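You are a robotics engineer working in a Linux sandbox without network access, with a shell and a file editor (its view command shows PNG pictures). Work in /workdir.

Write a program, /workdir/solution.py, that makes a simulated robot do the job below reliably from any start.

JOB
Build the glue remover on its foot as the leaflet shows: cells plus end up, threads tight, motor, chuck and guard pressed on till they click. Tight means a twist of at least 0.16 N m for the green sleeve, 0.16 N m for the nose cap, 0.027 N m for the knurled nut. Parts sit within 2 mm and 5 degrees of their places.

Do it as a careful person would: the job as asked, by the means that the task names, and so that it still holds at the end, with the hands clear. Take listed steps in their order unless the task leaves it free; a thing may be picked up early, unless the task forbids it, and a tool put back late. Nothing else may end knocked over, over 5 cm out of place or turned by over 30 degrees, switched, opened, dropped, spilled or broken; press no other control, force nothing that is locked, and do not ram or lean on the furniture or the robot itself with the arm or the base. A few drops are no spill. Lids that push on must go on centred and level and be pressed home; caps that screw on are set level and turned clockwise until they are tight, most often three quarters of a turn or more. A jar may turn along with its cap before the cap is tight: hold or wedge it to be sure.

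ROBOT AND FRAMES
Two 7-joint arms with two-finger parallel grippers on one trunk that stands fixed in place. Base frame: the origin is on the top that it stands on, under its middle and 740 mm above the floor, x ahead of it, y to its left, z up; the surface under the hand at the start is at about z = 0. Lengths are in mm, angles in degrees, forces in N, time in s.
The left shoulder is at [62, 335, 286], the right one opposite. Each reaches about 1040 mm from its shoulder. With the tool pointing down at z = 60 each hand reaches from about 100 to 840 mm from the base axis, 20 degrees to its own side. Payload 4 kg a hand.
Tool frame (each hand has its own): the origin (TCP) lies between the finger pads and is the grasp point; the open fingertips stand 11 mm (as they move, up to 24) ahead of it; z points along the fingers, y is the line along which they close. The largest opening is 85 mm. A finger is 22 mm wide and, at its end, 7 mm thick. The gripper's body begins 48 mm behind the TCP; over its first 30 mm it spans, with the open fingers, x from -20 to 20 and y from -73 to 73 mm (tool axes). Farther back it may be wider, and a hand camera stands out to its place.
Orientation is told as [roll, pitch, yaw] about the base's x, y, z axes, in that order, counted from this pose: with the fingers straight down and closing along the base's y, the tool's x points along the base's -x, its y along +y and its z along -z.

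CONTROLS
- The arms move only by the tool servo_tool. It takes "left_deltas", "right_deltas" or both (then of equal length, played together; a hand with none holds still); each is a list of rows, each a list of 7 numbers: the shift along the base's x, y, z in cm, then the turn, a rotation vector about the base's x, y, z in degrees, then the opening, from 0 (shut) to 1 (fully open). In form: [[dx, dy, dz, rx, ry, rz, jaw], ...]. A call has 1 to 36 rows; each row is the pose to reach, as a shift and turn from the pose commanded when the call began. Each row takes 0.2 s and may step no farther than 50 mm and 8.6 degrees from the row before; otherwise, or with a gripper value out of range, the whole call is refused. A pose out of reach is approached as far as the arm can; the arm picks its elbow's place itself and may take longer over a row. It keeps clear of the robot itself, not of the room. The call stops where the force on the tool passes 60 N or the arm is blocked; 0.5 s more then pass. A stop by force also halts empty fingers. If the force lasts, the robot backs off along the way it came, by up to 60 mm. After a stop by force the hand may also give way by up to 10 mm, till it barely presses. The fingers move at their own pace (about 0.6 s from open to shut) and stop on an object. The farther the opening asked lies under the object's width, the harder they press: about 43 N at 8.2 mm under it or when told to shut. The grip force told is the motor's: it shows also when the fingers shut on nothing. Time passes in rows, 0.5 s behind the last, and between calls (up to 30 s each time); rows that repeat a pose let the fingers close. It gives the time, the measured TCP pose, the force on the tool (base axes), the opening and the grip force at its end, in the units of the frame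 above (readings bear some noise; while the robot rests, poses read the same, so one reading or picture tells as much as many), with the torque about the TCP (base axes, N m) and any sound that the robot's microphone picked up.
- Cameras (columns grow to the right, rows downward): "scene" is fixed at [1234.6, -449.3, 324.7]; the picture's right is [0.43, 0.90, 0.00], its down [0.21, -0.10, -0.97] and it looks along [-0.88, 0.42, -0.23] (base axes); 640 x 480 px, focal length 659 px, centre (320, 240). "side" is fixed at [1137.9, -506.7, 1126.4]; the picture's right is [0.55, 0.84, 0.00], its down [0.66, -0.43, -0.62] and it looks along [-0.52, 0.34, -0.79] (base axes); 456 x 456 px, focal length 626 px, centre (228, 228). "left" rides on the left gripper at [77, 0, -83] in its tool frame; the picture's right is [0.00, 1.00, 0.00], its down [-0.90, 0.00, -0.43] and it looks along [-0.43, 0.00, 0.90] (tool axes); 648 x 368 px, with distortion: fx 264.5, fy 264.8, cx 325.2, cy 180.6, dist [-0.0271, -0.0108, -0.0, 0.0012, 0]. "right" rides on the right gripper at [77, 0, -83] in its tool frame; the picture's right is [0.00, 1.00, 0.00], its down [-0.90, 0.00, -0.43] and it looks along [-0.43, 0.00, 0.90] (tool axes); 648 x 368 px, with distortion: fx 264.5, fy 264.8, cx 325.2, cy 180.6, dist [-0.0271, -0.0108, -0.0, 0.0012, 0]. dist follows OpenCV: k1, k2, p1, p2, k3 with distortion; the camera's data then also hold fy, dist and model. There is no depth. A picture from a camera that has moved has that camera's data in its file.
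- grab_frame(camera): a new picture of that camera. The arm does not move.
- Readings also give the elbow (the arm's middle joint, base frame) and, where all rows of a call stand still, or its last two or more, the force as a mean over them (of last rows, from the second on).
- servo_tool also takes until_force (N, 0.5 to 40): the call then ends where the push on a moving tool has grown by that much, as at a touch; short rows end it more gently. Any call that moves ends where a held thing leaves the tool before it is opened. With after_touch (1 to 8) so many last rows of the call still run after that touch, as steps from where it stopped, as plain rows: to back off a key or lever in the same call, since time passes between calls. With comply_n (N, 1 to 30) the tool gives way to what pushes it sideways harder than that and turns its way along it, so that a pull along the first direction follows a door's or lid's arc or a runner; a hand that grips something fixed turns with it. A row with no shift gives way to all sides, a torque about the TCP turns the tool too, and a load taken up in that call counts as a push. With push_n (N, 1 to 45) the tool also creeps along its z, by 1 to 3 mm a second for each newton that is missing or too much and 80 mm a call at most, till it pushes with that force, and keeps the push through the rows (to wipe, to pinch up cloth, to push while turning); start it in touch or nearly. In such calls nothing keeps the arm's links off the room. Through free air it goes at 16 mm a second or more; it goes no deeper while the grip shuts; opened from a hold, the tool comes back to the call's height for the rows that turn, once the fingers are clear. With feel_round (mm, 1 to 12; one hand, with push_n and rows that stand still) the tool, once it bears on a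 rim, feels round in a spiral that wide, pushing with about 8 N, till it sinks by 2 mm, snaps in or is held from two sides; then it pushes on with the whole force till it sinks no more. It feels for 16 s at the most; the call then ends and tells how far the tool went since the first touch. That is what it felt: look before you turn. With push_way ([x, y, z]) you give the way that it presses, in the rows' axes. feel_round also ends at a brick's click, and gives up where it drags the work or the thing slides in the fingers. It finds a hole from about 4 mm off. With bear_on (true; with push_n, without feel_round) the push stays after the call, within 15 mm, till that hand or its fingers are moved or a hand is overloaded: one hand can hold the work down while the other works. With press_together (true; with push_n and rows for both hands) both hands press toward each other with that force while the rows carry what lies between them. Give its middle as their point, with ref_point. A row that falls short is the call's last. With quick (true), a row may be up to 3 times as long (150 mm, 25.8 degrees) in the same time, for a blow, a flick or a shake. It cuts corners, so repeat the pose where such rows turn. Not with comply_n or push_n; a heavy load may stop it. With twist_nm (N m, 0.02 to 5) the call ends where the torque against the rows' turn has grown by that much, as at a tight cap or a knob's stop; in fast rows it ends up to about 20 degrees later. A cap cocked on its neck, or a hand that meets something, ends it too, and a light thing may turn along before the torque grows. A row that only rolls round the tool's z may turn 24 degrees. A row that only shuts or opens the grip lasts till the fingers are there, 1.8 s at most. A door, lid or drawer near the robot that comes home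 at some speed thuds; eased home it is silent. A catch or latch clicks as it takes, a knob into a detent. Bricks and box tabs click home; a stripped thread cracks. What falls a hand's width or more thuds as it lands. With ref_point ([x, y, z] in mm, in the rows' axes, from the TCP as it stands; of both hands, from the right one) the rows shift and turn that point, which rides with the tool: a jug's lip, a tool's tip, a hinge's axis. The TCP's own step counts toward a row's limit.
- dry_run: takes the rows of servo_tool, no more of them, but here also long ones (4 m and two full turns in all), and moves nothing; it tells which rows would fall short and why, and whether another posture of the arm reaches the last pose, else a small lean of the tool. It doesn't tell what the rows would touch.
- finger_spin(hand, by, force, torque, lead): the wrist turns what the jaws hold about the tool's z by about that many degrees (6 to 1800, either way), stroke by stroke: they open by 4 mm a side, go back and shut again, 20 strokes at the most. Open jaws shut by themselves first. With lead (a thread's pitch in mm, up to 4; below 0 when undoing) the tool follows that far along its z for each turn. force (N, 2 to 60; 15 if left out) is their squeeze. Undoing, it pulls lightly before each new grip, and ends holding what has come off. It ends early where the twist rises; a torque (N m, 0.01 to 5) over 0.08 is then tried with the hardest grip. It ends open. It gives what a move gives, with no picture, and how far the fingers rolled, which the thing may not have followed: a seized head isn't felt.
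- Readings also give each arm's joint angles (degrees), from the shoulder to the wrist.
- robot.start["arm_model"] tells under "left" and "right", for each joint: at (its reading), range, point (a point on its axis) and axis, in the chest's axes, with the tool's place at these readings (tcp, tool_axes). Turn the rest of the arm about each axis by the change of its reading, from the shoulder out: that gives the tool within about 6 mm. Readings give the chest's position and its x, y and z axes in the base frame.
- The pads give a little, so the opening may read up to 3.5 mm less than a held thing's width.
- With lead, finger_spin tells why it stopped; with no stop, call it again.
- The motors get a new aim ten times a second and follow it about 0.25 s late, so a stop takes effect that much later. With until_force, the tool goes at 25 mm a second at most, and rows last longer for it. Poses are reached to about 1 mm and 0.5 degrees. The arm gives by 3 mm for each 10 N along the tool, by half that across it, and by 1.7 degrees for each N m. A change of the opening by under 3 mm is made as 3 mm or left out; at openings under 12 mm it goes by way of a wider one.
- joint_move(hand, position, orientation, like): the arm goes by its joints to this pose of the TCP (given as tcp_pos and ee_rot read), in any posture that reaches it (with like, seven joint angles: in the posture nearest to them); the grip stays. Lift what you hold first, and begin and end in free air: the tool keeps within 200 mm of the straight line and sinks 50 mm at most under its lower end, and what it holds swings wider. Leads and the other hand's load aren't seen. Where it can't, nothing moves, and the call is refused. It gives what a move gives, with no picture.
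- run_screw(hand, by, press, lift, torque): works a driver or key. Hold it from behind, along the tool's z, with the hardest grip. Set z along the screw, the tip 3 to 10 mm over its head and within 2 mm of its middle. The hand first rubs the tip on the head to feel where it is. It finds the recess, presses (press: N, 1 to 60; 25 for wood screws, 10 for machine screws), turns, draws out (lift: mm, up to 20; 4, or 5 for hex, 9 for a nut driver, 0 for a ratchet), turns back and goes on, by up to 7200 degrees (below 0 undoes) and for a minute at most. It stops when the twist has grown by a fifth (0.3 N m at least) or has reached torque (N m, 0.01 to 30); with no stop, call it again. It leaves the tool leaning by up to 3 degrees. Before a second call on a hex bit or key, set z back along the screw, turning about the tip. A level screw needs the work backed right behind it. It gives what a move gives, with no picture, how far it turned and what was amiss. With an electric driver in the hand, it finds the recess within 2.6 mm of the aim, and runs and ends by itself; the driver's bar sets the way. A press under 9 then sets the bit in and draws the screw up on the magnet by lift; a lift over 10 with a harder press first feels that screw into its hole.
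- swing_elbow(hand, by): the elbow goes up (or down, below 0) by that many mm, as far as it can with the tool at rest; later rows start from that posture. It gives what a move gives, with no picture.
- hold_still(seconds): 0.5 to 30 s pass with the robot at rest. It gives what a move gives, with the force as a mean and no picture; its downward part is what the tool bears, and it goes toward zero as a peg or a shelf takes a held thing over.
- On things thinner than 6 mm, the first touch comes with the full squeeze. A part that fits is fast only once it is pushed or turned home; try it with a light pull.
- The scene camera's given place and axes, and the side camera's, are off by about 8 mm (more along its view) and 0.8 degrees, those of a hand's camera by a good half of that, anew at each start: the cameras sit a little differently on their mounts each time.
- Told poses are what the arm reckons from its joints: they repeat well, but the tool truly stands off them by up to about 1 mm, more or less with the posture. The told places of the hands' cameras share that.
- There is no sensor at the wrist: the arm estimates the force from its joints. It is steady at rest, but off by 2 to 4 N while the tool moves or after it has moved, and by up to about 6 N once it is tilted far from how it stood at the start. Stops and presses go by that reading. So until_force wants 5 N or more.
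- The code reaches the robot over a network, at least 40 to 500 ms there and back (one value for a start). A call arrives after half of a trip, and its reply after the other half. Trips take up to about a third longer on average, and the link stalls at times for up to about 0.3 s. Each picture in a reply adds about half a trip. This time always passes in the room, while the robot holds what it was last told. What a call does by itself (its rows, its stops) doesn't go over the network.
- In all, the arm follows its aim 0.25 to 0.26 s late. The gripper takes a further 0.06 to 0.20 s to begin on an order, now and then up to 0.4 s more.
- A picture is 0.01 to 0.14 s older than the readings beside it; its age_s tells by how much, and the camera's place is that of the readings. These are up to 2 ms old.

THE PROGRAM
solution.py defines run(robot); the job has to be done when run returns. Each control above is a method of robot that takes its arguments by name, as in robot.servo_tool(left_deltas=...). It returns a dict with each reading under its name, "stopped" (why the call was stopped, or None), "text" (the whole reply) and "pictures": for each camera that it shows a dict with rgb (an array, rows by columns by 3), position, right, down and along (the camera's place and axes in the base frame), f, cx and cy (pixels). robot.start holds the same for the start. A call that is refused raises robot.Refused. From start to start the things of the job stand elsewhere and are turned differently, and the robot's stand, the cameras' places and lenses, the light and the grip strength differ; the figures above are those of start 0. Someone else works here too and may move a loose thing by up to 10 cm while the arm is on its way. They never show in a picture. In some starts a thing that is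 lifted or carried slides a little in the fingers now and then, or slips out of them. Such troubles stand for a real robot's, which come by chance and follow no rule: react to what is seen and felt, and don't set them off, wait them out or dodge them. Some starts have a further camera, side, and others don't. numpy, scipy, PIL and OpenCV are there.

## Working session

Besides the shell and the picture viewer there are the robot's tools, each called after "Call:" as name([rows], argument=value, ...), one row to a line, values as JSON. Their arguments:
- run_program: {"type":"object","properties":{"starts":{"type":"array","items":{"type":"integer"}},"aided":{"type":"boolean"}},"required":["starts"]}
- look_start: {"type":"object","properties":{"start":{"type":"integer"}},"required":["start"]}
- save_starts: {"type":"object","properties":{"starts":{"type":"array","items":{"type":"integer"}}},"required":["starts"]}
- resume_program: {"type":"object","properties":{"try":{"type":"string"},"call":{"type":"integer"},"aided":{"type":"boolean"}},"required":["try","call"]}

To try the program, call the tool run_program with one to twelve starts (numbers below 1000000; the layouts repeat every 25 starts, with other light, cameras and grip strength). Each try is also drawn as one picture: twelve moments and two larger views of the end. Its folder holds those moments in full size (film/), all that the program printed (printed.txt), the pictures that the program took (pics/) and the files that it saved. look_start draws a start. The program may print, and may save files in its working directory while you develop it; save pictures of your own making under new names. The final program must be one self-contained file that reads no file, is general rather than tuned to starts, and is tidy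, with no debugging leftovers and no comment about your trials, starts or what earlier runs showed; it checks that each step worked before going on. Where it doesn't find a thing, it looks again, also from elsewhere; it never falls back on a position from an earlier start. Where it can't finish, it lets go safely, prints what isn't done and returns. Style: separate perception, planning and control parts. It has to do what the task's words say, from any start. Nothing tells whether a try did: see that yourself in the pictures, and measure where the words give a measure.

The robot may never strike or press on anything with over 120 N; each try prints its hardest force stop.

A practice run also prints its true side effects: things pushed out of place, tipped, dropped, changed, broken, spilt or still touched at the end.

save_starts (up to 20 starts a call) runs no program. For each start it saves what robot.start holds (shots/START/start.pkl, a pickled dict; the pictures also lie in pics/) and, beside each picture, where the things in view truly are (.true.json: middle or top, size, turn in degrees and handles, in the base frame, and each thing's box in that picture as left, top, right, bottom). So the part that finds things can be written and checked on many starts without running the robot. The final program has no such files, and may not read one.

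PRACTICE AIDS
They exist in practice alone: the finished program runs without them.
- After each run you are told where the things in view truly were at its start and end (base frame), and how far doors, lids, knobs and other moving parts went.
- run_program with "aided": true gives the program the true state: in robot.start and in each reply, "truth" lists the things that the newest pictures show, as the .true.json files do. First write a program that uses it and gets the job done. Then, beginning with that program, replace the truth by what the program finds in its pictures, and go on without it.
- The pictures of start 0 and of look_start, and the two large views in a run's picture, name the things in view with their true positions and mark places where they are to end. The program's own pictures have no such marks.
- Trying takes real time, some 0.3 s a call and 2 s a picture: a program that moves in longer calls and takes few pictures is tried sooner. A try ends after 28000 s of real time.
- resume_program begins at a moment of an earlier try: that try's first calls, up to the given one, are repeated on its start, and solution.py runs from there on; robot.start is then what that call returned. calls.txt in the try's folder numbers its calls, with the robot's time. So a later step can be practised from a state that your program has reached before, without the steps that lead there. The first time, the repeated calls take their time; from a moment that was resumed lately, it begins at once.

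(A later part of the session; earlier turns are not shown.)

```bash
cd /workdir; cat src/30_vision.py src/35_search.py
```

```text
# ======================================================================================
# Perception: pictures, and fitting shapes to them
# ======================================================================================

def fingertip(width):
    """How far the fingertips stand ahead of the TCP at this opening."""
    return 24.3 - 57.3 + np.sqrt(57.3 ** 2 - (width / 2 - 5) ** 2)


def finger_boxes(width):
    """Lower and upper corners of boxes round the hand's +y half, in the tool frame."""
    tip, inner = fingertip(width), width / 2
    return np.array([[[-11.8, inner - 0.6, tip - 40], [11.8, inner + 14.5, tip + 1]],
                     [[-20, inner - 5, tip - 62], [20, inner + 34, tip - 35]],
                     [[-24, -1, -110], [24, 76, -44]]])


def tints_of(rgb):
    """log(R/G), log(B/G) and the log of the brightness of each pixel."""
    level = np.log(cv2.GaussianBlur(np.asarray(rgb, np.float32)[..., :3], (0, 0), 0.6) + 4)
    return np.dstack([level[..., 0] - level[..., 1], level[..., 2] - level[..., 1], level.mean(2)])


def mat_tint(rgb):
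    """The blue mat's tint in a picture, which tells the camera's colour cast and gain."""
    tint, pixels = np.array([-0.21, 0.2, 4.65], np.float32), tints_of(rgb)[::3, ::3].reshape(-1, 3)
    for radius in (0.16, 0.1, 0.06, 0.05):
        near = norm(pixels[:, :2] - tint[:2]) < radius
        if near.sum() > 100:
            tint = np.median(pixels[near], 0)
    return tint


class View:
    """A picture with its camera. For a hand camera, tool and width tell where the fingers are."""

    def __init__(self, picture, mount=None, tool=None, width=None, mat=None):
        axes = np.array([picture["right"], picture["down"], picture["along"]], float).T
        self.told = Pose(picture["position"], Rotation.from_matrix(axes).as_matrix())
        self.camera = self.told if mount is None else self.told @ mount
        self.focal = np.array([picture["f"], picture.get("fy", picture["f"])], float)
        self.centre = np.array([picture["cx"], picture["cy"]], float)
        self.lens = np.array(picture.get("dist", np.zeros(5)), float)
        self.rgb = np.asarray(picture["rgb"])[..., :3].astype(np.float32)
        self.size = np.array(self.rgb.shape[1::-1])
        self.tool, self.width = tool, width
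        self.mat = mat_tint(self.rgb) if mat is None else mat
        self._slopes, self._densities = {}, {}

    def _distort(self, xy):
        k1, k2, p1, p2, k3 = self.lens[:5]
        x, y = xy[..., 0], xy[..., 1]
        r2 = np.minimum(x * x + y * y, 3.0)
        gain = 1 + r2 * (k1 + r2 * (k2 + r2 * k3))
        return np.stack([x * gain + 2 * p1 * x * y + p2 * (r2 + 2 * x * x),
                         y * gain + p1 * (r2 + 2 * y * y) + 2 * p2 * x * y], -1)

    def project(self, points, camera=None):
        local = (camera or self.camera).local(points)
        return self._distort(local[..., :2] / np.maximum(local[..., 2:], 1.0)) * self.focal + self.centre

    def rays(self, pixels):
        seen = (np.asarray(pixels, float) - self.centre) / self.focal
        xy = seen.copy()
        for _ in range(8):
            xy += seen - self._distort(xy)
        return unit(np.concatenate([xy, np.ones_like(xy[..., :1])], -1) @ self.camera.R.T)

    def at_height(self, pixels, z):
        rays = self.rays(pixels)
        return self.camera.p + rays * ((z - self.camera.p[2]) / np.minimum(rays[..., 2:], -1e-3))

    def jacobian(self, points):
        """Pixels per mm of shift, for each point: (n, 2, 3)."""
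        here = self.project(points)
        return np.stack([self.project(points + 0.1 * e) - here for e in np.eye(3)], -1) / 0.1

    def scale(self, point):
        """Pixels per mm at a point."""
        return self.focal[0] / np.maximum(self.camera.local(point)[..., 2], 1.0)

    def sees(self, points, border=4):
        """Which points lie in the picture and aren't behind the hand."""
        pixels = self.project(points)
        seen = ((pixels > border) & (pixels < self.size - 1 - border)).all(-1) & (self.camera.local(points)[:, 2] > 20)
        if self.tool is not None:
            eye = self.tool.local(self.camera.p)
            for mirror in ([1, 1, 1], [1, -1, 1]):
                ray = (self.tool.local(points) - eye) * mirror
                ray[np.abs(ray) < 1e-6] = 1e-6
                cuts = (finger_boxes(self.width)[:, :, None] - eye * mirror) / ray
                enter, leave = cuts.min(1).max(-1), cuts.max(1).min(-1)
                seen &= ~((enter < leave) & (enter < 1) & (leave > 0)).any(0)
        return seen

    def uncovered(self, things):
        """A mask of the pixels that show neither the hand nor these things."""
        grid = np.dstack(np.meshgrid(*(np.arange(1.5, n, 4) for n in self.size)))
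        mask = self.sees(self.camera.p + 300 * self.rays(grid.reshape(-1, 2)), 0).reshape(grid.shape[:2])
        mask = cv2.resize(mask.astype(np.uint8), tuple(self.size), interpolation=cv2.INTER_NEAREST)
        for shape, pose in things:
            local = self.camera.local(pose(shape.points))
            ahead = local[:, 2] > 0.4 * norm(local)
            if ahead.sum() > 2:
                hull = cv2.convexHull(np.round(self.project(pose(shape.points[ahead]))).astype(np.int32))
                cv2.fillConvexPoly(mask, hull, 0)
                cv2.polylines(mask, [hull], True, 0, 3)
        return mask.astype(np.float32)

    def _density(self, colour):
        """How likely each pixel's tint is for a colour, and a level under which it hardly is."""
        if colour not in self._densities:
            tints, rows = tints_of(self.rgb) - self.mat, np.array(TINTS[colour], np.float32)
            peaks = rows[:, 6] / rows[:, 3:6].prod(1)
            density = sum(peak * np.exp(-0.5 * (((tints - row[:3]) / row[3:6]) ** 2).sum(-1))
                          for peak, row in zip(peaks, rows))
            self._densities[colour] = density, 0.012 * (rows[:, 6] @ peaks)
        return self._densities[colour]

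    def likeness(self, colour):
        """For each pixel, the odds (0 to 1) that it shows this colour and not the ground."""
        density, floor = self._density(colour)
        return density / (density + floor + sum(self._density(other)[0] for other in GROUND if other != colour))

    def bareness(self):
        """For each pixel, the odds that it shows the ground."""
        density = sum(self._density(colour)[0] for colour in GROUND)
        return density / (density + 3.0)

    def slopes(self, blur=0.0):
        """Edge strength (0 to 1) times the cosine and sine of twice the edge's normal angle."""
        if blur not in self._slopes:
            if blur:
                self._slopes[blur] = cv2.GaussianBlur(self.slopes(), (0, 0), blur)
            else:
                level = cv2.GaussianBlur(np.log(self.rgb + 18), (0, 0), 0.7)
                grey = level.mean(2, keepdims=True)
                level = 2.0 * (level - grey) + 0.6 * grey
                gx, gy = (cv2.Scharr(level, -1, *d) / 32 for d in ((1, 0), (0, 1)))
                field = np.dstack([(gx * gx - gy * gy).sum(2), 2 * (gx * gy).sum(2)])
                size = np.sqrt(norm(field)) + 1e-6
                ridge = (size / cv2.dilate(size, np.ones((3, 3), np.uint8))) ** 2
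                self._slopes[0.0] = field * (ridge / (size * size + 0.035 ** 2))[..., None]
        return self._slopes[blur]


def sample(image, pixels):
    """Bilinear look-up; pixels has the shape (n, m, 2)."""
    return cv2.remap(image, pixels.astype(np.float32), None, cv2.INTER_LINEAR, borderMode=cv2.BORDER_CONSTANT)


def unhidden(view, points, others):
    seen = view.sees(points)
    for shape, pose in others:
        seen &= ~shape.hides(pose.local(points), pose.local(view.camera.p))
    return seen


def outline_in(view, shape, pose, others=()):
    """The shape's visible edges: points, pixels, normals in the picture and weights."""
    points, tangents, weights = shape.outline(pose.local(view.camera.p))
    points, tangents = pose(points), tangents @ pose.R.T
    seen = unhidden(view, points, others) & (points[:, 2] > -0.5)
    points, tangents, weights = points[seen], tangents[seen], weights[seen]
    pixels = view.project(points)
    along = (view.project(points + 0.1 * tangents) - pixels) / 0.1
    return points, pixels, unit(along) @ [[0, 1], [-1, 0]], weights * norm(along)


def edge_support(view, pixels, normals, blur=0.0):
    """How well edges in the picture agree with these normals; pixels has the shape (n, m, 2)."""
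    double = np.stack([normals[:, 0] ** 2 - normals[:, 1] ** 2, 2 * normals[:, 0] * normals[:, 1]], -1)
    return (sample(view.slopes(blur), pixels) * double[:, None]).sum(-1)


def edge_score(views, shape, pose, others=()):
    got = total = 0.0
    for view in views:
        _, pixels, normals, weights = outline_in(view, shape, pose, others)
        if len(pixels):
            near = pixels[:, None] + np.array([-0.5, 0, 0.5])[:, None] * normals[:, None]
            got += weights @ edge_support(view, near, normals).max(1)
            total += weights.sum()
    return got / (total + 10.0)


def colour_score(views, shape, pose, others=()):
    got = total = 0.0
    for view in views:
        points, colours, weights = shape.skin(pose.local(view.camera.p))
        points = pose(points)
        weights = weights * unhidden(view, points, others) * view.scale(points)
        for colour in set(colours[weights > 0]) - {COLOURS.index("any")}:
            own = colours == colour
            got += weights[own] @ sample(view.likeness(COLOURS[colour]), view.project(points[own])[None])[0]
            total += weights[own].sum()
    return got / (total + 1e-6)


def surround_score(views, shape, pose, others=()):
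    """The share of bare ground just outside a thing's silhouette."""
    got, total = 4.0, 5.0
    others = [thing for thing in others if thing[0] is not BLOCK]
    for view in views:
        pixels = view.project(pose(shape.points))
        hull = cv2.convexHull(pixels.astype(np.float32))[:, 0]
        edges = np.roll(hull, -1, 0) - hull
        lengths = np.r_[0, np.cumsum(norm(edges))]
        ticks = np.linspace(0, lengths[-1], 48, endpoint=False)
        k = np.searchsorted(lengths, ticks, "right") - 1
        ring = hull[k] + unit(edges[k]) * (ticks - lengths[k])[:, None] \
            + unit(edges[k]) @ [[0, -1], [1, 0]] * (2.5 + 1.5 * view.scale(pose.p))
        seen = unhidden(view, view.at_height(ring, 1.0), others)
        got += sample(view.bareness(), ring[None])[0] @ seen
        total += seen.sum()
    return got / total


def seek(views, shape, pose, span, turns=(0,), others=(), axes=np.eye(3), steps=13):
    """Slide a pose along the first two axes, and turn it about the third, to where edges and colours agree."""
    ticks = np.linspace(-span, span, steps)
    shifts = np.array(list(itertools.product(ticks, ticks, [0]))) @ axes.T
    options = []
    for angle in turns:
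        turned, score = pose.turned(turn(axes[:, 2] * angle), pose(shape.middle)), -0.01 * norm(shifts) / span
        for view in views:
            points, pixels, normals, weights = outline_in(view, shape, turned, others)
            if len(points):
                moved = view.project(points[:, None] + shifts)
                score = score + 2 * weights @ edge_support(view, moved, normals, 1.5) / weights.sum()
            points, colours, weights = shape.skin(turned.local(view.camera.p))
            weights = weights * unhidden(view, turned(points), others)
            for colour in set(colours[weights > 0]) - {COLOURS.index("any")}:
                own = np.flatnonzero(colours == colour)[::3]
                moved = view.project(turned(points[own])[:, None] + shifts)
                score = score + weights[own] @ sample(view.likeness(COLOURS[colour]), moved) * 3 / weights.sum()
        options.append((score.max(), turned.shifted(shifts[score.argmax()])))
    return max(options, key=lambda option: option[0])[1]


def nearest_edges(view, pixels, normals, reach):
    """For each pixel, the offset along its normal of the likeliest edge, and that edge's strength."""
    step = 0.5
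    offsets = np.arange(-reach - 1, reach + 1.01, step)
    tangents = normals @ [[0, 1], [-1, 0]]
    line = pixels[:, None] + offsets[:, None] * normals[:, None]
    colour = sum(sample(view.rgb, line + side * tangents[:, None]) for side in (-0.7, 0, 0.7)) / 3
    slope = norm(colour[:, 2:] - colour[:, :-2]) / (np.sqrt(colour[:, 1:-1].mean((1, 2)))[:, None] + 4)
    slope = gaussian_filter1d(slope, 0.8, axis=1, mode="nearest")
    mid, low, high, offsets = slope[:, 1:-1], slope[:, :-2], slope[:, 2:], offsets[2:-2]
    strength = mid * mid / (mid * mid + 0.7 ** 2) * ((mid >= low) & (mid > high))
    best = (strength * np.sqrt(mid) * np.exp(-(offsets / reach) ** 2)).argmax(1)
    rows = np.arange(len(best))
    mid, low, high = mid[rows, best], low[rows, best], high[rows, best]
    return offsets[best] + step * (0.5 * (high - low) / np.maximum(2 * mid - low - high, 1e-6)).clip(-1, 1), \
        strength[rows, best]


def refine(views, shape, pose, freedom, axes=np.eye(3), others=(), reaches=(4, 3, 2, 2, 1.5, 1.5)):
    """Fit a shape's pose to edges. freedom gives how far it may be expected to shift (3 values)
    and turn (3 values), along the given axes, about its middle. Its size may be a little off."""
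    prior, firmness = pose, 1 / np.maximum(np.r_[freedom, 0.007], 1e-3) ** 2
    for reach in reaches:
        middle = pose(shape.middle)
        rows, misses, weights = [], [], []
        for view in views:
            points, pixels, normals, weight = outline_in(view, shape, pose, others)
            if len(points):
                offset, strength = nearest_edges(view, pixels, normals, reach)
                pull = np.einsum("ni,nij->nj", normals, view.jacobian(points))
                rows.append(np.c_[pull @ axes, np.radians(np.cross(points - middle, pull)) @ axes,
                                  (pull * (points - middle)).sum(1)])
                misses.append(offset)
                weights.append(weight * strength / 8)
        if not rows:
            break
        rows, misses, weights = np.vstack(rows), np.concatenate(misses), np.concatenate(weights)
        drift = np.r_[(middle - prior(shape.middle)) @ axes, rotvec(pose.R @ prior.R.T) @ axes, 0]
        step = np.zeros(7)
        for width in reach * np.array([1.0, 0.6, 0.4, 0.3]):
            trust = weights / (1 + ((misses - rows @ step) / width) ** 2) ** 2 / 0.3 ** 2
            step = np.linalg.solve((rows.T * trust) @ rows + np.diag(firmness),
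                                   (rows.T * trust) @ misses - firmness * drift)
        pose = pose.turned(turn(axes @ step[3:6]), middle).shifted(axes @ step[:3])
    return pose
# ======================================================================================
# Perception: searching the table for things
# ======================================================================================

GRAIN = 2.0


def plan_grid(frame, low, high):
    """A grid of points on the table, between two corners given in a frame."""
    x, y = np.meshgrid(*(np.arange(a, b, GRAIN) for a, b in zip(low, high)))
    return frame(np.dstack([x, y, 0 * x]))


def plan_evidence(views, masks, colours, points):
    """How much the pictures show these colours at each point of a grid."""
    got, total = np.zeros(points.shape[:2], np.float32), 1e-2
    for view, mask in zip(views, masks):
        pixels, local = view.project(points), view.camera.local(points)
        weight = sample(mask, pixels) * (local[..., 2] > 0.5 * norm(local)) * (view.focal[0] / norm(local)) ** 2
        got += weight * sample(np.max([view.likeness(colour) for colour in colours], 0), pixels)
        total = total + weight
    return got / total


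def footprint(points):
    """A filter that answers to a patch in the form of these points, with nothing round it."""
    half = int(norm(points[:, :2]).max() / GRAIN) + 6
    fine = np.zeros((8 * half + 4, 8 * half + 4), np.uint8)
    for x, y in np.round(points[:, :2] * 4 / GRAIN + 4 * half + 1.5).astype(int):
        fine[y, x] = 1
    gap = int(np.clip(half, 9, 31)) // 2 * 2 + 1
    fine = cv2.morphologyEx(fine, cv2.MORPH_CLOSE, np.ones((gap, gap), np.uint8))
    ring = cv2.dilate(fine, cv2.getStructuringElement(cv2.MORPH_ELLIPSE, (33, 33))) - fine
    return cv2.resize((fine / fine.sum() - 0.8 * ring / ring.sum()).astype(np.float32) * 16, None, fx=0.25, fy=0.25,
                      interpolation=cv2.INTER_AREA)


def patches(layers, grid, yaws, count):
    """The likeliest places and yaws of a thing. Each layer is a plan of evidence and the points that it should show."""
    answers = np.array([sum(cv2.filter2D(evidence, -1, footprint(points @ turn(Z * yaw).T),
                                         borderType=cv2.BORDER_CONSTANT) for evidence, points in layers) for yaw in yaws])
    best, found = answers.max(0), []
    for _ in range(count):
        row, col = np.unravel_index(best.argmax(), best.shape)
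        if best[row, col] < 0.12:
            break
        found.append((grid[row, col], heading(grid[0, 1] - grid[0, 0]) + yaws[answers[:, row, col].argmax()]))
        cv2.circle(best, (int(col), int(row)), int(norm(layers[0][1][:, :2]).max() / GRAIN) + 3, 0, -1)
    return found


def best_views(views, shape, pose, others=(), count=3):
    """The views that show most of a thing, and largest."""
    points = pose(shape.points[::max(1, len(shape.points) // 40)])
    shown = np.array([unhidden(view, points, others).mean() for view in views])
    worth = shown ** 2 * [view.scale(pose.p) for view in views]
    return [views[k] for k in np.argsort(-worth)[:count] if shown[k] > 0.4 and worth[k] > 0.4 * worth.max()]


def rating(views, shape, pose, others=()):
    """How well the pictures agree with a thing at this pose, from 0 to 1."""
    return max(edge_score(views, shape, pose, others), 0.0) * colour_score(views, shape, pose, others) ** 0.5


def settle(views, shape, pose, freedom, others=()):
    """Fit a guessed pose to the views that show it best. Gives its rating and the pose."""
    views = best_views(views, shape, pose, others)
    pose = refine(views, shape, pose, freedom, others=others, reaches=(5, 3.5, 2.5, 2, 1.5))
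    return rating(views, shape, pose, others), pose


def search_foot(view, grid):
    """The foot's rating and pose, but for a half turn."""
    mask = view.uncovered([])
    layers = [(plan_evidence([view], [mask], ("metal", "black"), grid + Z * PLATE_TOP), FOOT.points),
              (plan_evidence([view], [mask], ("black",), grid + Z * 24), FOOT.points[FOOT.points[:, 2] > 20])]
    fits = [settle([view], FOOT, upright(p, yaw), [12, 12, 0, 0, 0, 5])
            for p, yaw in patches(layers, grid, np.arange(0, 180, 6), 4)]
    return max(fits, key=lambda fit: fit[0], default=(0.0, None))


def fit_foot_freely(view, expected, others):
    """The foot's rating and pose in a close picture from a camera whose place is still unsure."""
    guesses = [expected]
    _, found = search_foot(view, plan_grid(expected, (-150, -150), (150, 150)))
    if found is not None:
        found = upright(found.p, expected.yaw + wrap(found.yaw - expected.yaw, 180))
        guesses += [found.shifted(unit(found.p - view.camera.p) * depth) for depth in range(-24, 25, 8)]
    return max((settle([view], FOOT, guess, [8, 8, 8, 1, 1, 3], others) for guess in guesses), key=lambda fit: fit[0])


def facing_mat(views, foot):
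    """The foot's pose turned so that its y points across the wide part of the mat."""
    def mat_behind(frame):
        grid = plan_grid(frame, (-400, 125), (400, 200))
        return plan_evidence(views, [view.uncovered([]) for view in views], ("mat",), grid).mean()

    return max((foot, foot.turned(turn(Z * 180))), key=mat_behind)


def search_leaflet(views, foot):
    """The leaflet's rating and pose, from the line where it meets the mat behind the foot."""
    grid = plan_grid(foot, (-480, 40), (480, 400))
    mat = plan_evidence(views, [view.uncovered([]) for view in views], ("mat",), grid)
    paper = plan_evidence(views, [view.uncovered([]) for view in views], ("white", "metal"), grid + Z * 10)
    along, across = np.meshgrid(np.arange(-130, 131) * GRAIN, np.arange(-80, 81) * GRAIN)
    best = []
    for yaw in range(-30, 31, 2):
        x, y, _ = np.moveaxis(np.dstack([along, across, 0 * along]) @ turn(Z * yaw), -1, 0)
        front, face = (np.abs(x) < 210) & (y < 0) & (y > -25), (np.abs(x) < 210) & (y > 4) & (y < 30)
        answer = sum(cv2.filter2D(plan, -1, (strip / strip.sum()).astype(np.float32), borderType=cv2.BORDER_CONSTANT)
                     for plan, strip in ((mat, front), (paper, face)))
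        at = np.unravel_index(answer.argmax(), answer.shape)
        best.append((answer[at], upright(grid[at], foot.yaw + yaw) @ Pose(-Y * LEAFLET.low[1])))
    answer, pose = max(best, key=lambda found: found[0])
    return answer / 2, refine(views, LEAFLET, pose, [25, 8, 0, 0, 0, 2], foot.R, reaches=(14, 10, 7, 5))


def screw_pixels(view, foot, others):
    """The dark sockets of the foot's screws in a picture, as (index, pixel)."""
    grey, found = np.log(view.rgb.mean(2) + 10), []
    for index, screw in enumerate(foot(SCREWS)):
        if unhidden(view, screw + 6 * np.array([X, Y, -X, -Y]), others).all():
            size, guess = view.scale(screw), view.project(screw)
            dip = cv2.GaussianBlur(grey, (0, 0), 1.7 * size) - cv2.GaussianBlur(grey, (0, 0), 0.9 * size)
            offsets = np.dstack(np.meshgrid(*[np.linspace(-2.5, 2.5, 101) * size] * 2))
            depth = cv2.remap(dip, (guess + offsets).astype(np.float32), None, cv2.INTER_CUBIC)
            if depth.max() > 0.04:
                weight = np.maximum(depth - 0.7 * depth.max(), 0)
                found.append((index, guess + (offsets * weight[..., None]).sum((0, 1)) / weight.sum()))
    return found


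def solve_mount(sightings, foot):
    """How a hand's camera sits off its told place, and the foot's pose, from sightings of the screws
    as (view, index, pixel). Also gives the typical miss in pixels."""
    def unpack(x):
        return Pose(x[:3], turn(x[3:6])), upright(np.r_[foot.p[:2], MAT_TOP] + x[6:9], foot.yaw + x[9])

    def misses(x):
        mount, place = unpack(x)
        return np.concatenate([view.project(place(SCREWS[index]), view.told @ mount) - pixel
                               for view, index, pixel in sightings])

    expected = np.array([6, 6, 6, 0.5, 0.5, 0.5, 30, 30, 0.15, 5])
    x = np.zeros(10)
    for width in (3.0, 0.6):
        x = least_squares(lambda x: np.r_[misses(x), 0.4 * x / expected], x, loss="soft_l1", f_scale=width).x
    return *unpack(x), float(np.median(np.abs(misses(x))))


def turned_to_marks(views, shape, pose, others=()):
    """Find the turn about its axis at which a round part's holes or pins fit the pictures."""
    options = [pose @ upright((0, 0, 0), yaw) for yaw in range(-90, 90, 5)]
    scores = np.array([edge_score(views, shape, option, others) for option in options])
    return refine(views, shape, options[scores.argmax()], [1, 1, 0, 0, 0, 4], others=others, reaches=(2, 1.5, 1.5))


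def fit_resting(views, part, pose, others=(), span=0.0, wobble=0.0):
    """Fit a part that rests on a top, where it may lean by wobble. Gives its rating and pose."""
    shape, lying = part.shape, way_of(pose) == "side"
    views = best_views(views, shape, pose, others)
    if span:
        pose = seek(views, shape, pose, span, (-18, -9, 0, 9, 18) if lying else (0,), others)
    score, pose = settle(views, shape, pose, [6, 6, 0, wobble, wobble, 10 * lying], others)
    if part.keyed and score > 0.1:
        pose = turned_to_marks(views, shape, pose, others)
        score = rating(views, shape, pose, others)
    return score * (0.3 + 0.7 * surround_score(views, shape, pose, others)), pose


def level_axes(tool):
    """Upright axes whose y is nearest to the line along which the fingers close."""
    closing = unit(tool.R[:, 1] * [1, 1, 0])
    return np.array([np.cross(closing, Z), closing, Z]).T


def fit_gripped(view, part, pose, others):
    """The pose in the tool frame of a part that the fingers have just shut on where it rested."""
    closing = view.tool.R[:, 1]
    crosswise = abs(pose.axis @ closing) < 0.7
    if crosswise:
        pose = pose.turned(swing(pose.axis, pose.axis - closing * (pose.axis @ closing)), pose(part.shape.middle))
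    pose = pose.shifted(-closing * view.tool.local(pose(Z * part.height / 2))[1])
    freedom = [0.05 if part.radius < 3 else 1.0, 0.3, 0.3, 0.2, 0.3, 3.0 if part.keyed else 0.3]
    return view.tool.inv() @ refine([view], part.shape, pose, freedom, level_axes(view.tool), others, (4, 3, 2, 1.5, 1.5))


def fit_held(view, part, held):
    """The pose in the tool frame of a carried part, which may have slid between the pads."""
    shape, axes, expected = part.shape, view.tool.R[:, [2, 0, 1]], view.tool @ held
    best, needed = expected, edge_score([view], shape, expected) + 0.1
    for start in (expected, seek([view], shape, expected, 9, range(-20, 21, 5), axes=axes, steps=19)):
        pose = refine([view], shape, start, [2, 2, 0.2, 0.2, 0.2, 4], axes)
        score = edge_score([view], shape, pose)
        if score > needed + 0.15 and part.radius > 3:
            best, needed = pose, score - 0.15
    return view.tool.inv() @ best
```

```bash
cd /workdir; cat src/40_scene.py src/50_kinematics.py src/60_planning.py
```

```text
# ======================================================================================
# Perception: what is known of the table
# ======================================================================================

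class Scene:
    """Where the things are, as far as the pictures have shown. Parts are loose on the table, or built
    on the foot; a part that is neither is in the hand or has to be searched for."""

    LIKELY, SURE = 0.2, 0.33

    def __init__(self, views, foot, shoulders):
        self.foot = facing_mat(views, foot)
        self.leaflet = max((search_leaflet([view], self.foot) for view in views), key=lambda fit: fit[0])[1]
        self.posts = [(POST, Pose([*p[:2], 0])) for p in [*shoulders, np.zeros(3)]]
        self.block, self.loose, self.built, self.last_seen, self.ruled_out = None, {}, {}, {}, []

    def pose_of(self, part):
        return self.built.get(part) or self.loose.get(part)

    def forget(self, part):
        if self.pose_of(part) is not None:
            self.last_seen[part] = self.pose_of(part).p
        self.built.pop(part, None)
        self.loose.pop(part, None)

    def things(self, but=None):
        """All that stands on the table, as (shape, pose)."""
        return [(FOOT, self.foot), (LEAFLET, self.leaflet), (LEAFLET_STAND, self.leaflet)] \
            + [(BLOCK, self.block)] * (self.block is not None) \
            + [(part.shape, pose) for part, pose in {**self.loose, **self.built}.items() if part is not but]

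    def near(self, point, but=None):
        """The things that might hide something at this point."""
        return [(shape, pose) for shape, pose in self.things(but)
                if shape not in (LEAFLET, LEAFLET_STAND) and norm((pose(shape.middle) - point)[:2]) < shape.reach + 70]

    def walls(self):
        """The walls, as (normal, offset): the room is where normal @ point < offset."""
        behind, left = self.foot.R[:, 1], -self.foot.R[:, 0]
        return [(behind, behind @ self.foot.p + TABLE_HIGH[1]), (left, left @ self.foot.p - TABLE_LOW[0])]

    def ground(self, points):
        """These points, moved to the top of whatever is under them."""
        points = np.array(points, float)
        points[..., 2] = MAT_TOP
        for shape, pose, top in ((FOOT, self.foot, PLATE_TOP), (BLOCK, self.block, BLOCK_TOP)):
            if pose is not None:
                points[..., 2] += top * (np.abs(pose.local(points)[..., :2]) < shape.high[:2]).all(-1)
        return points

    # ---- loose things

    def whole_grid(self):
        return plan_grid(self.foot, TABLE_LOW + 15, (TABLE_HIGH[0] - 15, 330))

    def grid_round(self, point, reach):
        middle = self.foot.local(point)[:2].clip(TABLE_LOW + 40, TABLE_HIGH - 40)
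        return plan_grid(self.foot, np.maximum(middle - reach, TABLE_LOW + 5), np.minimum(middle + reach, TABLE_HIGH - 15))

    def update(self, views, grid):
        """Forget the things that these views show to be gone, and search a grid for the missing ones."""
        if self.block is not None and self._gone(views, BLOCK, self.block):
            self.block = None
        if self.block is None:
            self._search_block(views, grid)
        for part in sorted(PARTS, key=lambda part: -part.shape.areas.sum()):
            if part in self.loose and self._gone(views, part.shape, self.loose[part], part):
                self.forget(part)
            if self.pose_of(part) is None:
                self.search(part, views, grid)

    def _gone(self, views, shape, pose, part=None):
        others = [thing for thing in self.near(pose.p, part) if thing[0] is not shape]
        views = [view for view in best_views(views, shape, pose, others) if view.scale(pose.p) * shape.high[0] > 4]
        return bool(views) and colour_score(views, shape, pose, others) < (0.5 if shape is BLOCK else 0.15)

    def _search_block(self, views, grid):
        masks = [view.uncovered(self.things()[:3] + self.posts) for view in views]
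        evidence = plan_evidence(views, masks, ("block", "pine"), grid + Z * BLOCK_TOP)
        fits = [settle(views, BLOCK, upright(p * [1, 1, 0] + Z * MAT_TOP, yaw), [8, 8, 0, 0, 0, 4])
                for p, yaw in patches([(evidence, BLOCK.points)], grid, np.arange(0, 180, 4), 2)]
        score, pose = max(fits, key=lambda fit: fit[0], default=(0.0, None))
        self.block = pose if score > self.SURE else None

    def search(self, part, views, grid, hint=None):
        """Take the likeliest place of a loose part in these views, if there is one. Gives its rating."""
        span = min(12, part.shape.reach / 2)
        stands = [self.block @ upright((0, 0, 0), yaw) @ Pose(part.stand) for yaw in (0, 180)] \
            if part.stand and self.block else []
        score, pose = self._best(part, [fit_resting(views, part, stand, self.near(stand.p, part), 4, 1.0)
                                        for stand in stands])
        if score > (0.08 if part.radius < 3 else self.LIKELY):
            score += self.SURE
        else:
            guesses = [hint] * (hint is not None) + list(self._guesses(part, views, grid))
            score, pose = self._best(part, [self._fit_loose(part, views, guess, span) for guess in guesses])
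        if score > self.LIKELY:
            self.loose[part] = pose
        return score

    def _guesses(self, part, views, grid):
        """Poses at which the pictures suggest a part."""
        masks = [view.uncovered([thing for thing in self.things(part) if thing[0] is not BLOCK] + self.posts)
                 for view in views]
        for way, yaws in (("up", [0]), ("side", np.arange(0, 360, 15)))[:1 + part.rolls]:
            rest = part.resting(way)
            evidence = plan_evidence(views, masks, part.colours, self.ground(grid) + Z * rest(Z * part.centre)[2])
            for p, yaw in patches([(evidence, rest(part.shape.points))], grid, yaws, 3):
                yield part.resting(way, self.ground(p), yaw)
        if part.radius < 15 and norm(grid - self.foot.p).min() < 40:
            tower = self.tower()
            for x, y in itertools.product((-38, 0, 38), (-20, 20)):
                pose = part.resting("up", self.foot([x, y, PLATE_TOP]))
                yield seek(best_views(views, part.shape, pose, tower), part.shape, pose, 19, (0,), tower, self.foot.R, 27)

    def _fit_loose(self, part, views, guess, span):
        others = self.near(guess.p, part)
        score, pose = fit_resting(views, part, guess, others, span)
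        centre = pose(part.shape.middle)
        grounded = part.resting(way_of(pose), self.ground(centre), heading(np.cross(pose.R[:, 1], Z)))
        if norm(grounded(part.shape.middle) - centre) > 2:
            return fit_resting(views, part, grounded, others, span)
        return score, pose

    def _best(self, part, fits):
        """The best of these fits that isn't ruled out or inside another thing."""
        def possible(pose):
            centre = pose(part.shape.middle)
            core = centre + (pose(part.shape.points[::7]) - centre) * 0.4
            return norm((centre - self.foot.p)[:2]) > 23 \
                and not any(other is part and norm(centre - place) < 10 for other, place in self.ruled_out) \
                and not any((np.abs(place.local(core) - shape.middle) < 0.7 * (shape.high - shape.middle)).all(1).mean() > 0.5
                            for shape, place in self.near(centre, part) if shape not in (FOOT, BLOCK))

        return max((fit for fit in fits if fit[0] > 0 and possible(fit[1])), key=lambda fit: fit[0], default=(0.0, None))

    def rule_out(self, part, pose):
        self.ruled_out.append((part, pose(part.shape.middle)))
        self.forget(part)

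    def tell_ends(self, part, views):
        """Settle which way round a loose part rests. Gives the lead of that way over the next best."""
        pose = self.loose[part]
        if not part.rolls or part.radius < 3:
            return 1.0
        ground, others = self.ground(pose(part.shape.middle)), self.near(pose.p, part)
        options = [pose, part.reversed(pose)]
        if part.height < 2.5 * part.radius:
            options += [part.resting("side", ground, yaw) for yaw in range(0, 360, 45)] \
                + [part.resting(way, ground) for way in ("up", "down")]
        fits = sorted((fit_resting(views, part, option, others, 4) for option in options), key=lambda fit: -fit[0])
        score, self.loose[part] = fits[0]
        return score - next((other for other, pose in fits if pose.axis @ fits[0][1].axis < 0.8), 0.0)

    def sharpen_round(self, part, views):
        """Fit the close neighbours of a part anew."""
        centre = self.loose[part](part.shape.middle)
        if self.block is not None and np.abs(self.block.local(centre)[1]) < 90:
            score, pose = settle(views, BLOCK, self.block, [1.5, 2, 0, 0, 0, 0.7])
            self.block = pose if score > self.SURE else self.block
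        for other, pose in list(self.loose.items()):
            if other is not part and not other.stand \
                    and norm(pose(other.shape.middle) - centre) < part.shape.reach + other.shape.reach + 30:
                score, pose = fit_resting(views, other, pose, self.near(pose.p, other), 4)
                if score > self.SURE:
                    self.loose[other] = pose

    # ---- the foot and what is built on it

    def rebase(self, foot):
        """Take over another reckoning of the foot's place."""
        change = foot @ self.foot.inv()
        self.foot, self.built = foot, {part: change @ pose for part, pose in self.built.items()}

    def tower(self, but=None):
        return [(FOOT, self.foot)] + [(part.shape, pose) for part, pose in self.built.items() if part is not but]

    def tower_top(self, but=None):
        return max(self.foot.local(pose(shape.points))[:, 2].max() for shape, pose in self.tower(but))

    def seat(self, part, height):
        """The pose of a part in line with its seat, with its bottom at this height over the foot's base."""
        host = self.built.get(NAMED.get(part.host))
        if host is None:
            return self.foot @ Pose([part.offset, 0, height])
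        top = host(Z * NAMED[part.host].shape.high[2])
        return upright([*top[:2], self.foot.p[2] + height], host.yaw if part.keyed else self.foot.yaw)

    def misplacement(self, view, but=None, others=()):
        """How far the tower seems to stand off its known place in this view, which is the arm's error."""
        return refine([view], Group(self.tower(but)), Pose(), [0.8, 0.8, 0.5, 0, 0, 0], others=others,
                      reaches=(3, 2, 1.5, 1.5)).p

    def measure(self, part, views, heights):
        """Fit a part on the tower, trying these heights of its bottom. Gives its rating and pose."""
        others, fits = self.tower(part), []
        for height in heights:
            pose = refine(views, part.shape, self.seat(part, height), [0.8, 0.8, 2, 3, 3, 3 * part.keyed], others=others)
            fits.append((rating(views, part.shape, pose, others), pose))
        return max(fits, key=lambda fit: fit[0])
# ======================================================================================
# Planning: the arms' kinematics and what they have to keep clear of
# ======================================================================================

def turns_about(axis, degrees):
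    """One rotation matrix for each angle."""
    K = np.cross(np.eye(3), axis)
    angle = np.radians(degrees)[:, None, None]
    return np.eye(3) + np.sin(angle) * K + (1 - np.cos(angle)) * (K @ K)


def zyz_angles(R, branch):
    """Euler angles z, y, z of each matrix; the middle one has the sign of branch."""
    return np.degrees([np.arctan2(branch * R[:, 1, 2], branch * R[:, 0, 2]),
                       branch * np.arccos(R[:, 2, 2].clip(-1, 1)),
                       np.arctan2(branch * R[:, 2, 1], -branch * R[:, 2, 0])]).T


def stacked(poses):
    return np.array([pose.p for pose in poses]), np.array([pose.R for pose in poses])


class Chain:
    """Kinematics of one arm. All methods work on many postures at once."""

    HAND_BALLS = np.array([[0, 0, -260, 44], [0, 0, -210, 42], [0, 0, -160, 42], [0, 0, -115, 44], [0, 0, -80, 46],
                           [74, 0, -97, 32], [58, 22, -154, 34], [58, -22, -154, 34], [-42, 0, -92, 30],
                           [0, 52, -75, 30], [0, -52, -75, 30], [0, 54, -38, 28], [0, -54, -38, 28],
                           [0, 46, -2, 20], [0, -46, -2, 20], [0, 0, 5, 24]], float)
    LINK_BALLS = [(1, 3, share, radius) for share, radius in ((0.2, 62), (0.4, 52), (0.6, 52), (0.8, 60), (1, 68))] \
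        + [(3, 5, share, radius) for share, radius in ((0.25, 58), (0.5, 48), (0.75, 48), (1, 54))]

    def __init__(self, start, side):
        model = start["arm_model"][side]
        chest = Pose(start["chest position"], np.array(start["chest axes"]).T)
        self.at = np.array(model["at"], float)
        self.low, self.high = np.array(model["range"], float).T
        self.points, self.axes = chest(model["point"]), unit(np.array(model["axis"]) @ chest.R.T)
        self.tool = chest @ Pose(model["tcp"], Rotation.from_matrix(np.array(model["tool_axes"]).T).as_matrix())
        p, R, joints, axes = self.forward(np.zeros(7))
        self.straight_tool, self.sense = R[0], np.sign(axes[0, :, 1] + axes[0, :, 2])
        self.shoulder = np.array([*joints[0, 0, :2], joints[0, 1, 2]])
        self.upper, self.fore, self.hand = np.diff([*joints[0, [1, 3, 5], 2], p[0, 2]])
        self.base = np.array([[*self.shoulder[:2], z, r] for z, r in ((40, 54), (110, 54), (190, 56), (280, 66))])
        self.radii = np.array([ball[3] for ball in self.LINK_BALLS] + list(self.HAND_BALLS[:, 3]))

    def forward(self, q):
        """The tool's place and axes, and a point on each joint and its axis."""
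        q = np.atleast_2d(q)
        R, shift, joints, axes = np.tile(np.eye(3), (len(q), 1, 1)), np.zeros((len(q), 3)), [], []
        for j in range(7):
            joints.append(R @ self.points[j] + shift)
            axes.append(R @ self.axes[j])
            R = R @ turns_about(self.axes[j], q[:, j] - self.at[j])
            shift = joints[-1] - R @ self.points[j]
        return R @ self.tool.p + shift, R @ self.tool.R, np.stack(joints, 1), np.stack(axes, 1)

    def pose(self, q):
        p, R, _, _ = self.forward(q)
        return Pose(p[0], R[0])

    def balls(self, q):
        """Centres of the balls that cover the links and the hand."""
        p, R, joints, _ = self.forward(q)
        links = [joints[:, a] + share * (joints[:, b] - joints[:, a]) for a, b, share, _ in self.LINK_BALLS]
        return np.concatenate([np.stack(links, 1), p[:, None] + self.HAND_BALLS[:, :3] @ R.transpose(0, 2, 1)], 1)

    def solve(self, p, R, q, steps=6):
        """Move postures the least that brings the tool to the poses; also tells which got there."""
        q = np.array(np.atleast_2d(q), float)
        for step in range(steps + 1):
            at, axes_at, joints, axes = self.forward(q)
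            error = np.hstack([(p - at) / 300, Rotation.from_matrix(R @ axes_at.transpose(0, 2, 1)).as_rotvec()])
            if step < steps:
                J = np.concatenate([np.cross(axes, at[:, None] - joints) / 300, axes], 2)
                move = (J @ np.linalg.solve(J.transpose(0, 2, 1) @ J + 3e-4 * np.eye(6), error[..., None]))[..., 0]
                q += np.degrees(move * np.minimum(1, 0.35 / np.abs(move).max(1, keepdims=True).clip(1e-9)))
        return q, norm(error) < 1.0 / 300

    def slack(self, q):
        """Degrees from each posture to the nearest end of a joint; a stretched elbow is an end."""
        return np.minimum(np.minimum(q - self.low, self.high - q).min(-1), q[..., 3] - 14)

    def postures(self, poses, swivels=(0, -20, 20, -40, 40, -62, 62, -85, 85)):
        """All postures for these tool poses, as (index of the pose, joint angles)."""
        p, R = stacked(poses)
        line = p - R[:, :, 2] * self.hand - self.shoulder
        span = norm(line)
        near = np.flatnonzero((span < self.upper + self.fore - 3) & (span > 235))
        index, swivel = np.repeat(near, len(swivels)), np.radians(np.tile(swivels, len(near)))[:, None]
        if not len(index):
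            return index, np.zeros((0, 7))
        along, span = unit(line[index]), span[index, None]
        lift = np.arccos((self.upper ** 2 + span ** 2 - self.fore ** 2) / (2 * self.upper * span))
        up = unit(Z - along * along[:, 2:] + 1e-6)
        upper = along * np.cos(lift) + (up * np.cos(swivel) + np.cross(along, up) * np.sin(swivel)) * np.sin(lift)
        fore = unit(line[index] - upper * self.upper)
        hinge = unit(np.cross(upper, fore))
        shoulder = np.stack([np.cross(hinge, upper), hinge, upper], -1)
        elbow = np.degrees(np.arccos((upper * fore).sum(1).clip(-1, 1)))
        wrist = (shoulder @ turns_about(Y, elbow)).transpose(0, 2, 1) @ R[index] @ self.straight_tool.T
        q = np.vstack([np.c_[zyz_angles(shoulder, a), elbow, zyz_angles(wrist, b)] for a in (1, -1) for b in (1, -1)])
        index, q = np.tile(index, 4), q * self.sense
        keep = (self.slack(q) > -3) & (np.abs(q[:, 0]) < 135) & (np.abs(q[:, 2]) < 140)
        if not keep.any():
            return index[keep], q[keep]
        index = index[keep]
        q, reached = self.solve(p[index], R[index], q[keep], 3)
        keep = reached & (self.slack(q) > 2)
        return index[keep], q[keep]

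    def awkwardness(self, q):
        """A cost for postures: joints near their ends, a low elbow, a wrist bent the other way."""
        room = np.minimum(q - self.low, self.high - q)
        elbow = self.forward(q)[2][:, 3]
        return (np.maximum(0, 1 - room / [30, 20, 30, 18, 35, 20, 35]) ** 2).sum(1) * 2 \
            + np.maximum(0, 620 - elbow[:, 2]) / 400 + np.abs(q[:, 2]) / 200 + np.abs(q[:, 4]) / 300 \
            + 0.3 * (q[:, 5] < 0) + np.maximum(0, 35 - q[:, 3]) / 30


def hand_boxes(width, opening):
    """Boxes (lower and upper corners) round a hand whose fingers move between two widths."""
    tip, short, inner, outer = fingertip(width), fingertip(opening), width / 2, opening / 2
    half = [[[-11, inner, short - 38], [11, outer + 7.5, tip]],
            [[-7.5, inner + 6, short - 38], [7.5, outer + 14, tip - 7]],
            [[-20, inner - 4, short - 58], [20, outer + 34, tip - 35]],
            [[-23, 0, -98], [23, max(outer + 35, 69), -44]]]
    boxes = half + [[[a[0], -b[1], a[2]], [b[0], -a[1], b[2]]] for a, b in half]
    return np.array(boxes + [[[-44, -48, -310], [44, 48, -56]], [[30, -24, -127], [106, 24, -67]],
                             [[-65, -23, -120], [-30, 23, -64]], [[30, -52, -175], [95, 52, -133]]], float)


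def box_gap(boxes, points):
    """Distance from the nearest of the points to the nearest of the boxes."""
    if not len(points):
        return np.inf
    return float(norm(np.maximum(np.maximum(boxes[:, None, 0] - points, points - boxes[:, None, 1]), 0)).min())


def box_corners(boxes):
    return np.concatenate([boxes[:, pick, [0, 1, 2]] for pick in itertools.product((0, 1), repeat=3)])


class Obstacles:
    """The table, walls, the mast, the other arm and the things, as one arm has to avoid them."""

    MAST = np.array([[0, 0, 30, 56], [-15, 0, 105, 72]] + [[-25 - 13.5 * k, 0, 140 + 63 * k, 42] for k in range(13)])

    def __init__(self, chain, walls, other_balls, points):
        self.chain, self.walls, self.points = chain, walls, np.reshape(points, (-1, 3))
        self.fixed = np.vstack([self.MAST, other_balls])
        self.tree = cKDTree(self.points) if len(self.points) else None

    def arm_gap(self, q, with_hand=True, load=None):
        """Clearance of each posture. Without the hand, its nearness to table and things is left to
        hand_gap. load is a held thing, as a ball (x, y, z, r) in the tool frame."""
        chain, links = self.chain, len(self.chain.LINK_BALLS)
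        centres, radii = chain.balls(q), chain.radii
        if load is not None:
            p, R, _, _ = chain.forward(q)
            centres, radii = np.concatenate([centres, (p + R @ load[:3])[:, None]], 1), np.r_[radii, load[3]]
        gaps = (norm(centres[:, :, None] - self.fixed[:, :3]) - self.fixed[:, 3]).min(2) - radii
        for normal, offset in self.walls:
            gaps = np.minimum(gaps, offset - centres @ normal - radii)
        own = np.concatenate([np.broadcast_to(chain.base[:, :3], (len(centres), 4, 3)), centres[:, :3]], 1)
        own_gaps = (norm(centres[:, :, None] - own[:, None]) - np.r_[chain.base[:, 3], radii[:3]]).min(2) - radii
        gaps[:, links - 1:] = np.minimum(gaps, own_gaps)[:, links - 1:]
        count = len(radii) if with_hand else links + 2
        near = centres[:, :count, 2]
        if self.tree is not None:
            near = np.minimum(near, self.tree.query(centres[:, :count], distance_upper_bound=140)[0])
        gaps[:, :count] = np.minimum(gaps[:, :count], near - radii[:count])
        return gaps.min(1)

    def hand_gap(self, poses, boxes):
        """The least clearance, up to 5 mm, between the things and the hand's boxes at these tool poses."""
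        gap, corners = 5.0, box_corners(boxes)
        for pose in poses:
            if pose(corners)[:, 2].min() < MAT_TOP - 0.1:
                return 0.0
            local = pose.local(self.points[self.points[:, 2] > pose(corners)[:, 2].min() - 5])
            gap = min(gap, box_gap(boxes, local[((local > corners.min(0) - 5) & (local < corners.max(0) + 5)).all(1)]))
            if gap == 0:
                break
        return gap

    def route(self, start, goal, load=None):
        """Postures that lead from start to goal in straight, free joint moves, or None."""
        ends = self.arm_gap(np.array([start, goal]), load=load)

        def free(a, b):
            q = np.linspace(a, b, int(np.abs(b - a).max() / 2.5) + 2)
            needed = np.minimum(28.0, np.minimum(ends[0] - 3 + 0.6 * norm(q - start), ends[1] - 3 + 0.6 * norm(q - goal)))
            return bool((self.arm_gap(q, load=load) > needed).all())

        if free(start, goal):
            return [goal]
        random = np.random.default_rng(0)
        trees = [[[start]], [[goal]]]
        for spread in np.linspace(12, 70, 24):
            vias = start + random.uniform(0, 1, (60, 1)) * (goal - start) + random.normal(0, spread, (60, 7))
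            vias = vias[self.chain.slack(vias) > 3]
            vias = vias[self.arm_gap(vias, load=load) > 35] if len(vias) else vias
            for via in sorted(vias, key=lambda v: norm(v - start) + norm(v - goal))[:8]:
                joined = []
                for tree in trees:
                    paths = sorted(tree, key=lambda path: norm(path[-1] - via) + 40 * len(path))[:3]
                    path = next((path for path in paths if free(path[-1], via)), None)
                    joined.append(path)
                    if path:
                        tree.append(path + [via])
                if all(joined):
                    return joined[0][1:] + [via] + joined[1][::-1]
        return None
# ======================================================================================
# Planning: where to look from
# ======================================================================================

def viewpoints(camera, target, distance):
    """Tool poses that point the camera at the target, and the camera's direction at each."""
    poses, directions = [], []
    for slant, azimuth in itertools.product((0, 25.5, 42, 58), range(0, 360, 30)):
        R = turn(Z * azimuth) @ turn(-Y * slant) @ np.array([Y, X, -Z]).T
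        poses.append(Pose(target - R[:, 2] * distance, R) @ camera.inv())
        directions.append(R[:, 2])
    return poses, np.array(directions)


def travel(q, other):
    """A cost for the way between postures."""
    change = np.abs(q - other)
    return change.max(-1) / 400 + change.sum(-1) / 1000


def rated_postures(obstacles, q_now, poses, costs):
    """Free postures for the poses, as (cost, posture)."""
    index, q = obstacles.chain.postures(poses)
    if not len(index):
        return []
    gap = obstacles.arm_gap(q)
    cost = costs[index] + obstacles.chain.awkwardness(q) + travel(q, q_now) + np.maximum(0, 25 - gap) / 30
    return list(zip(cost[gap > 6], q[gap > 6]))


def parking_posture(chain, walls):
    """A posture high above the arm's own base."""
    options = np.array([[swivel, -12, 0, 66, 0, 108, 90] for swivel in (0, -10, 10, -20, 20)], float)
    gaps = Obstacles(chain, walls, np.zeros((0, 4)), []).arm_gap(options)
    return options[np.minimum(gaps, 45).argmax()]


def balls_of(chain, q):
    return np.vstack([np.c_[chain.balls(q)[0], chain.radii], chain.base])
```

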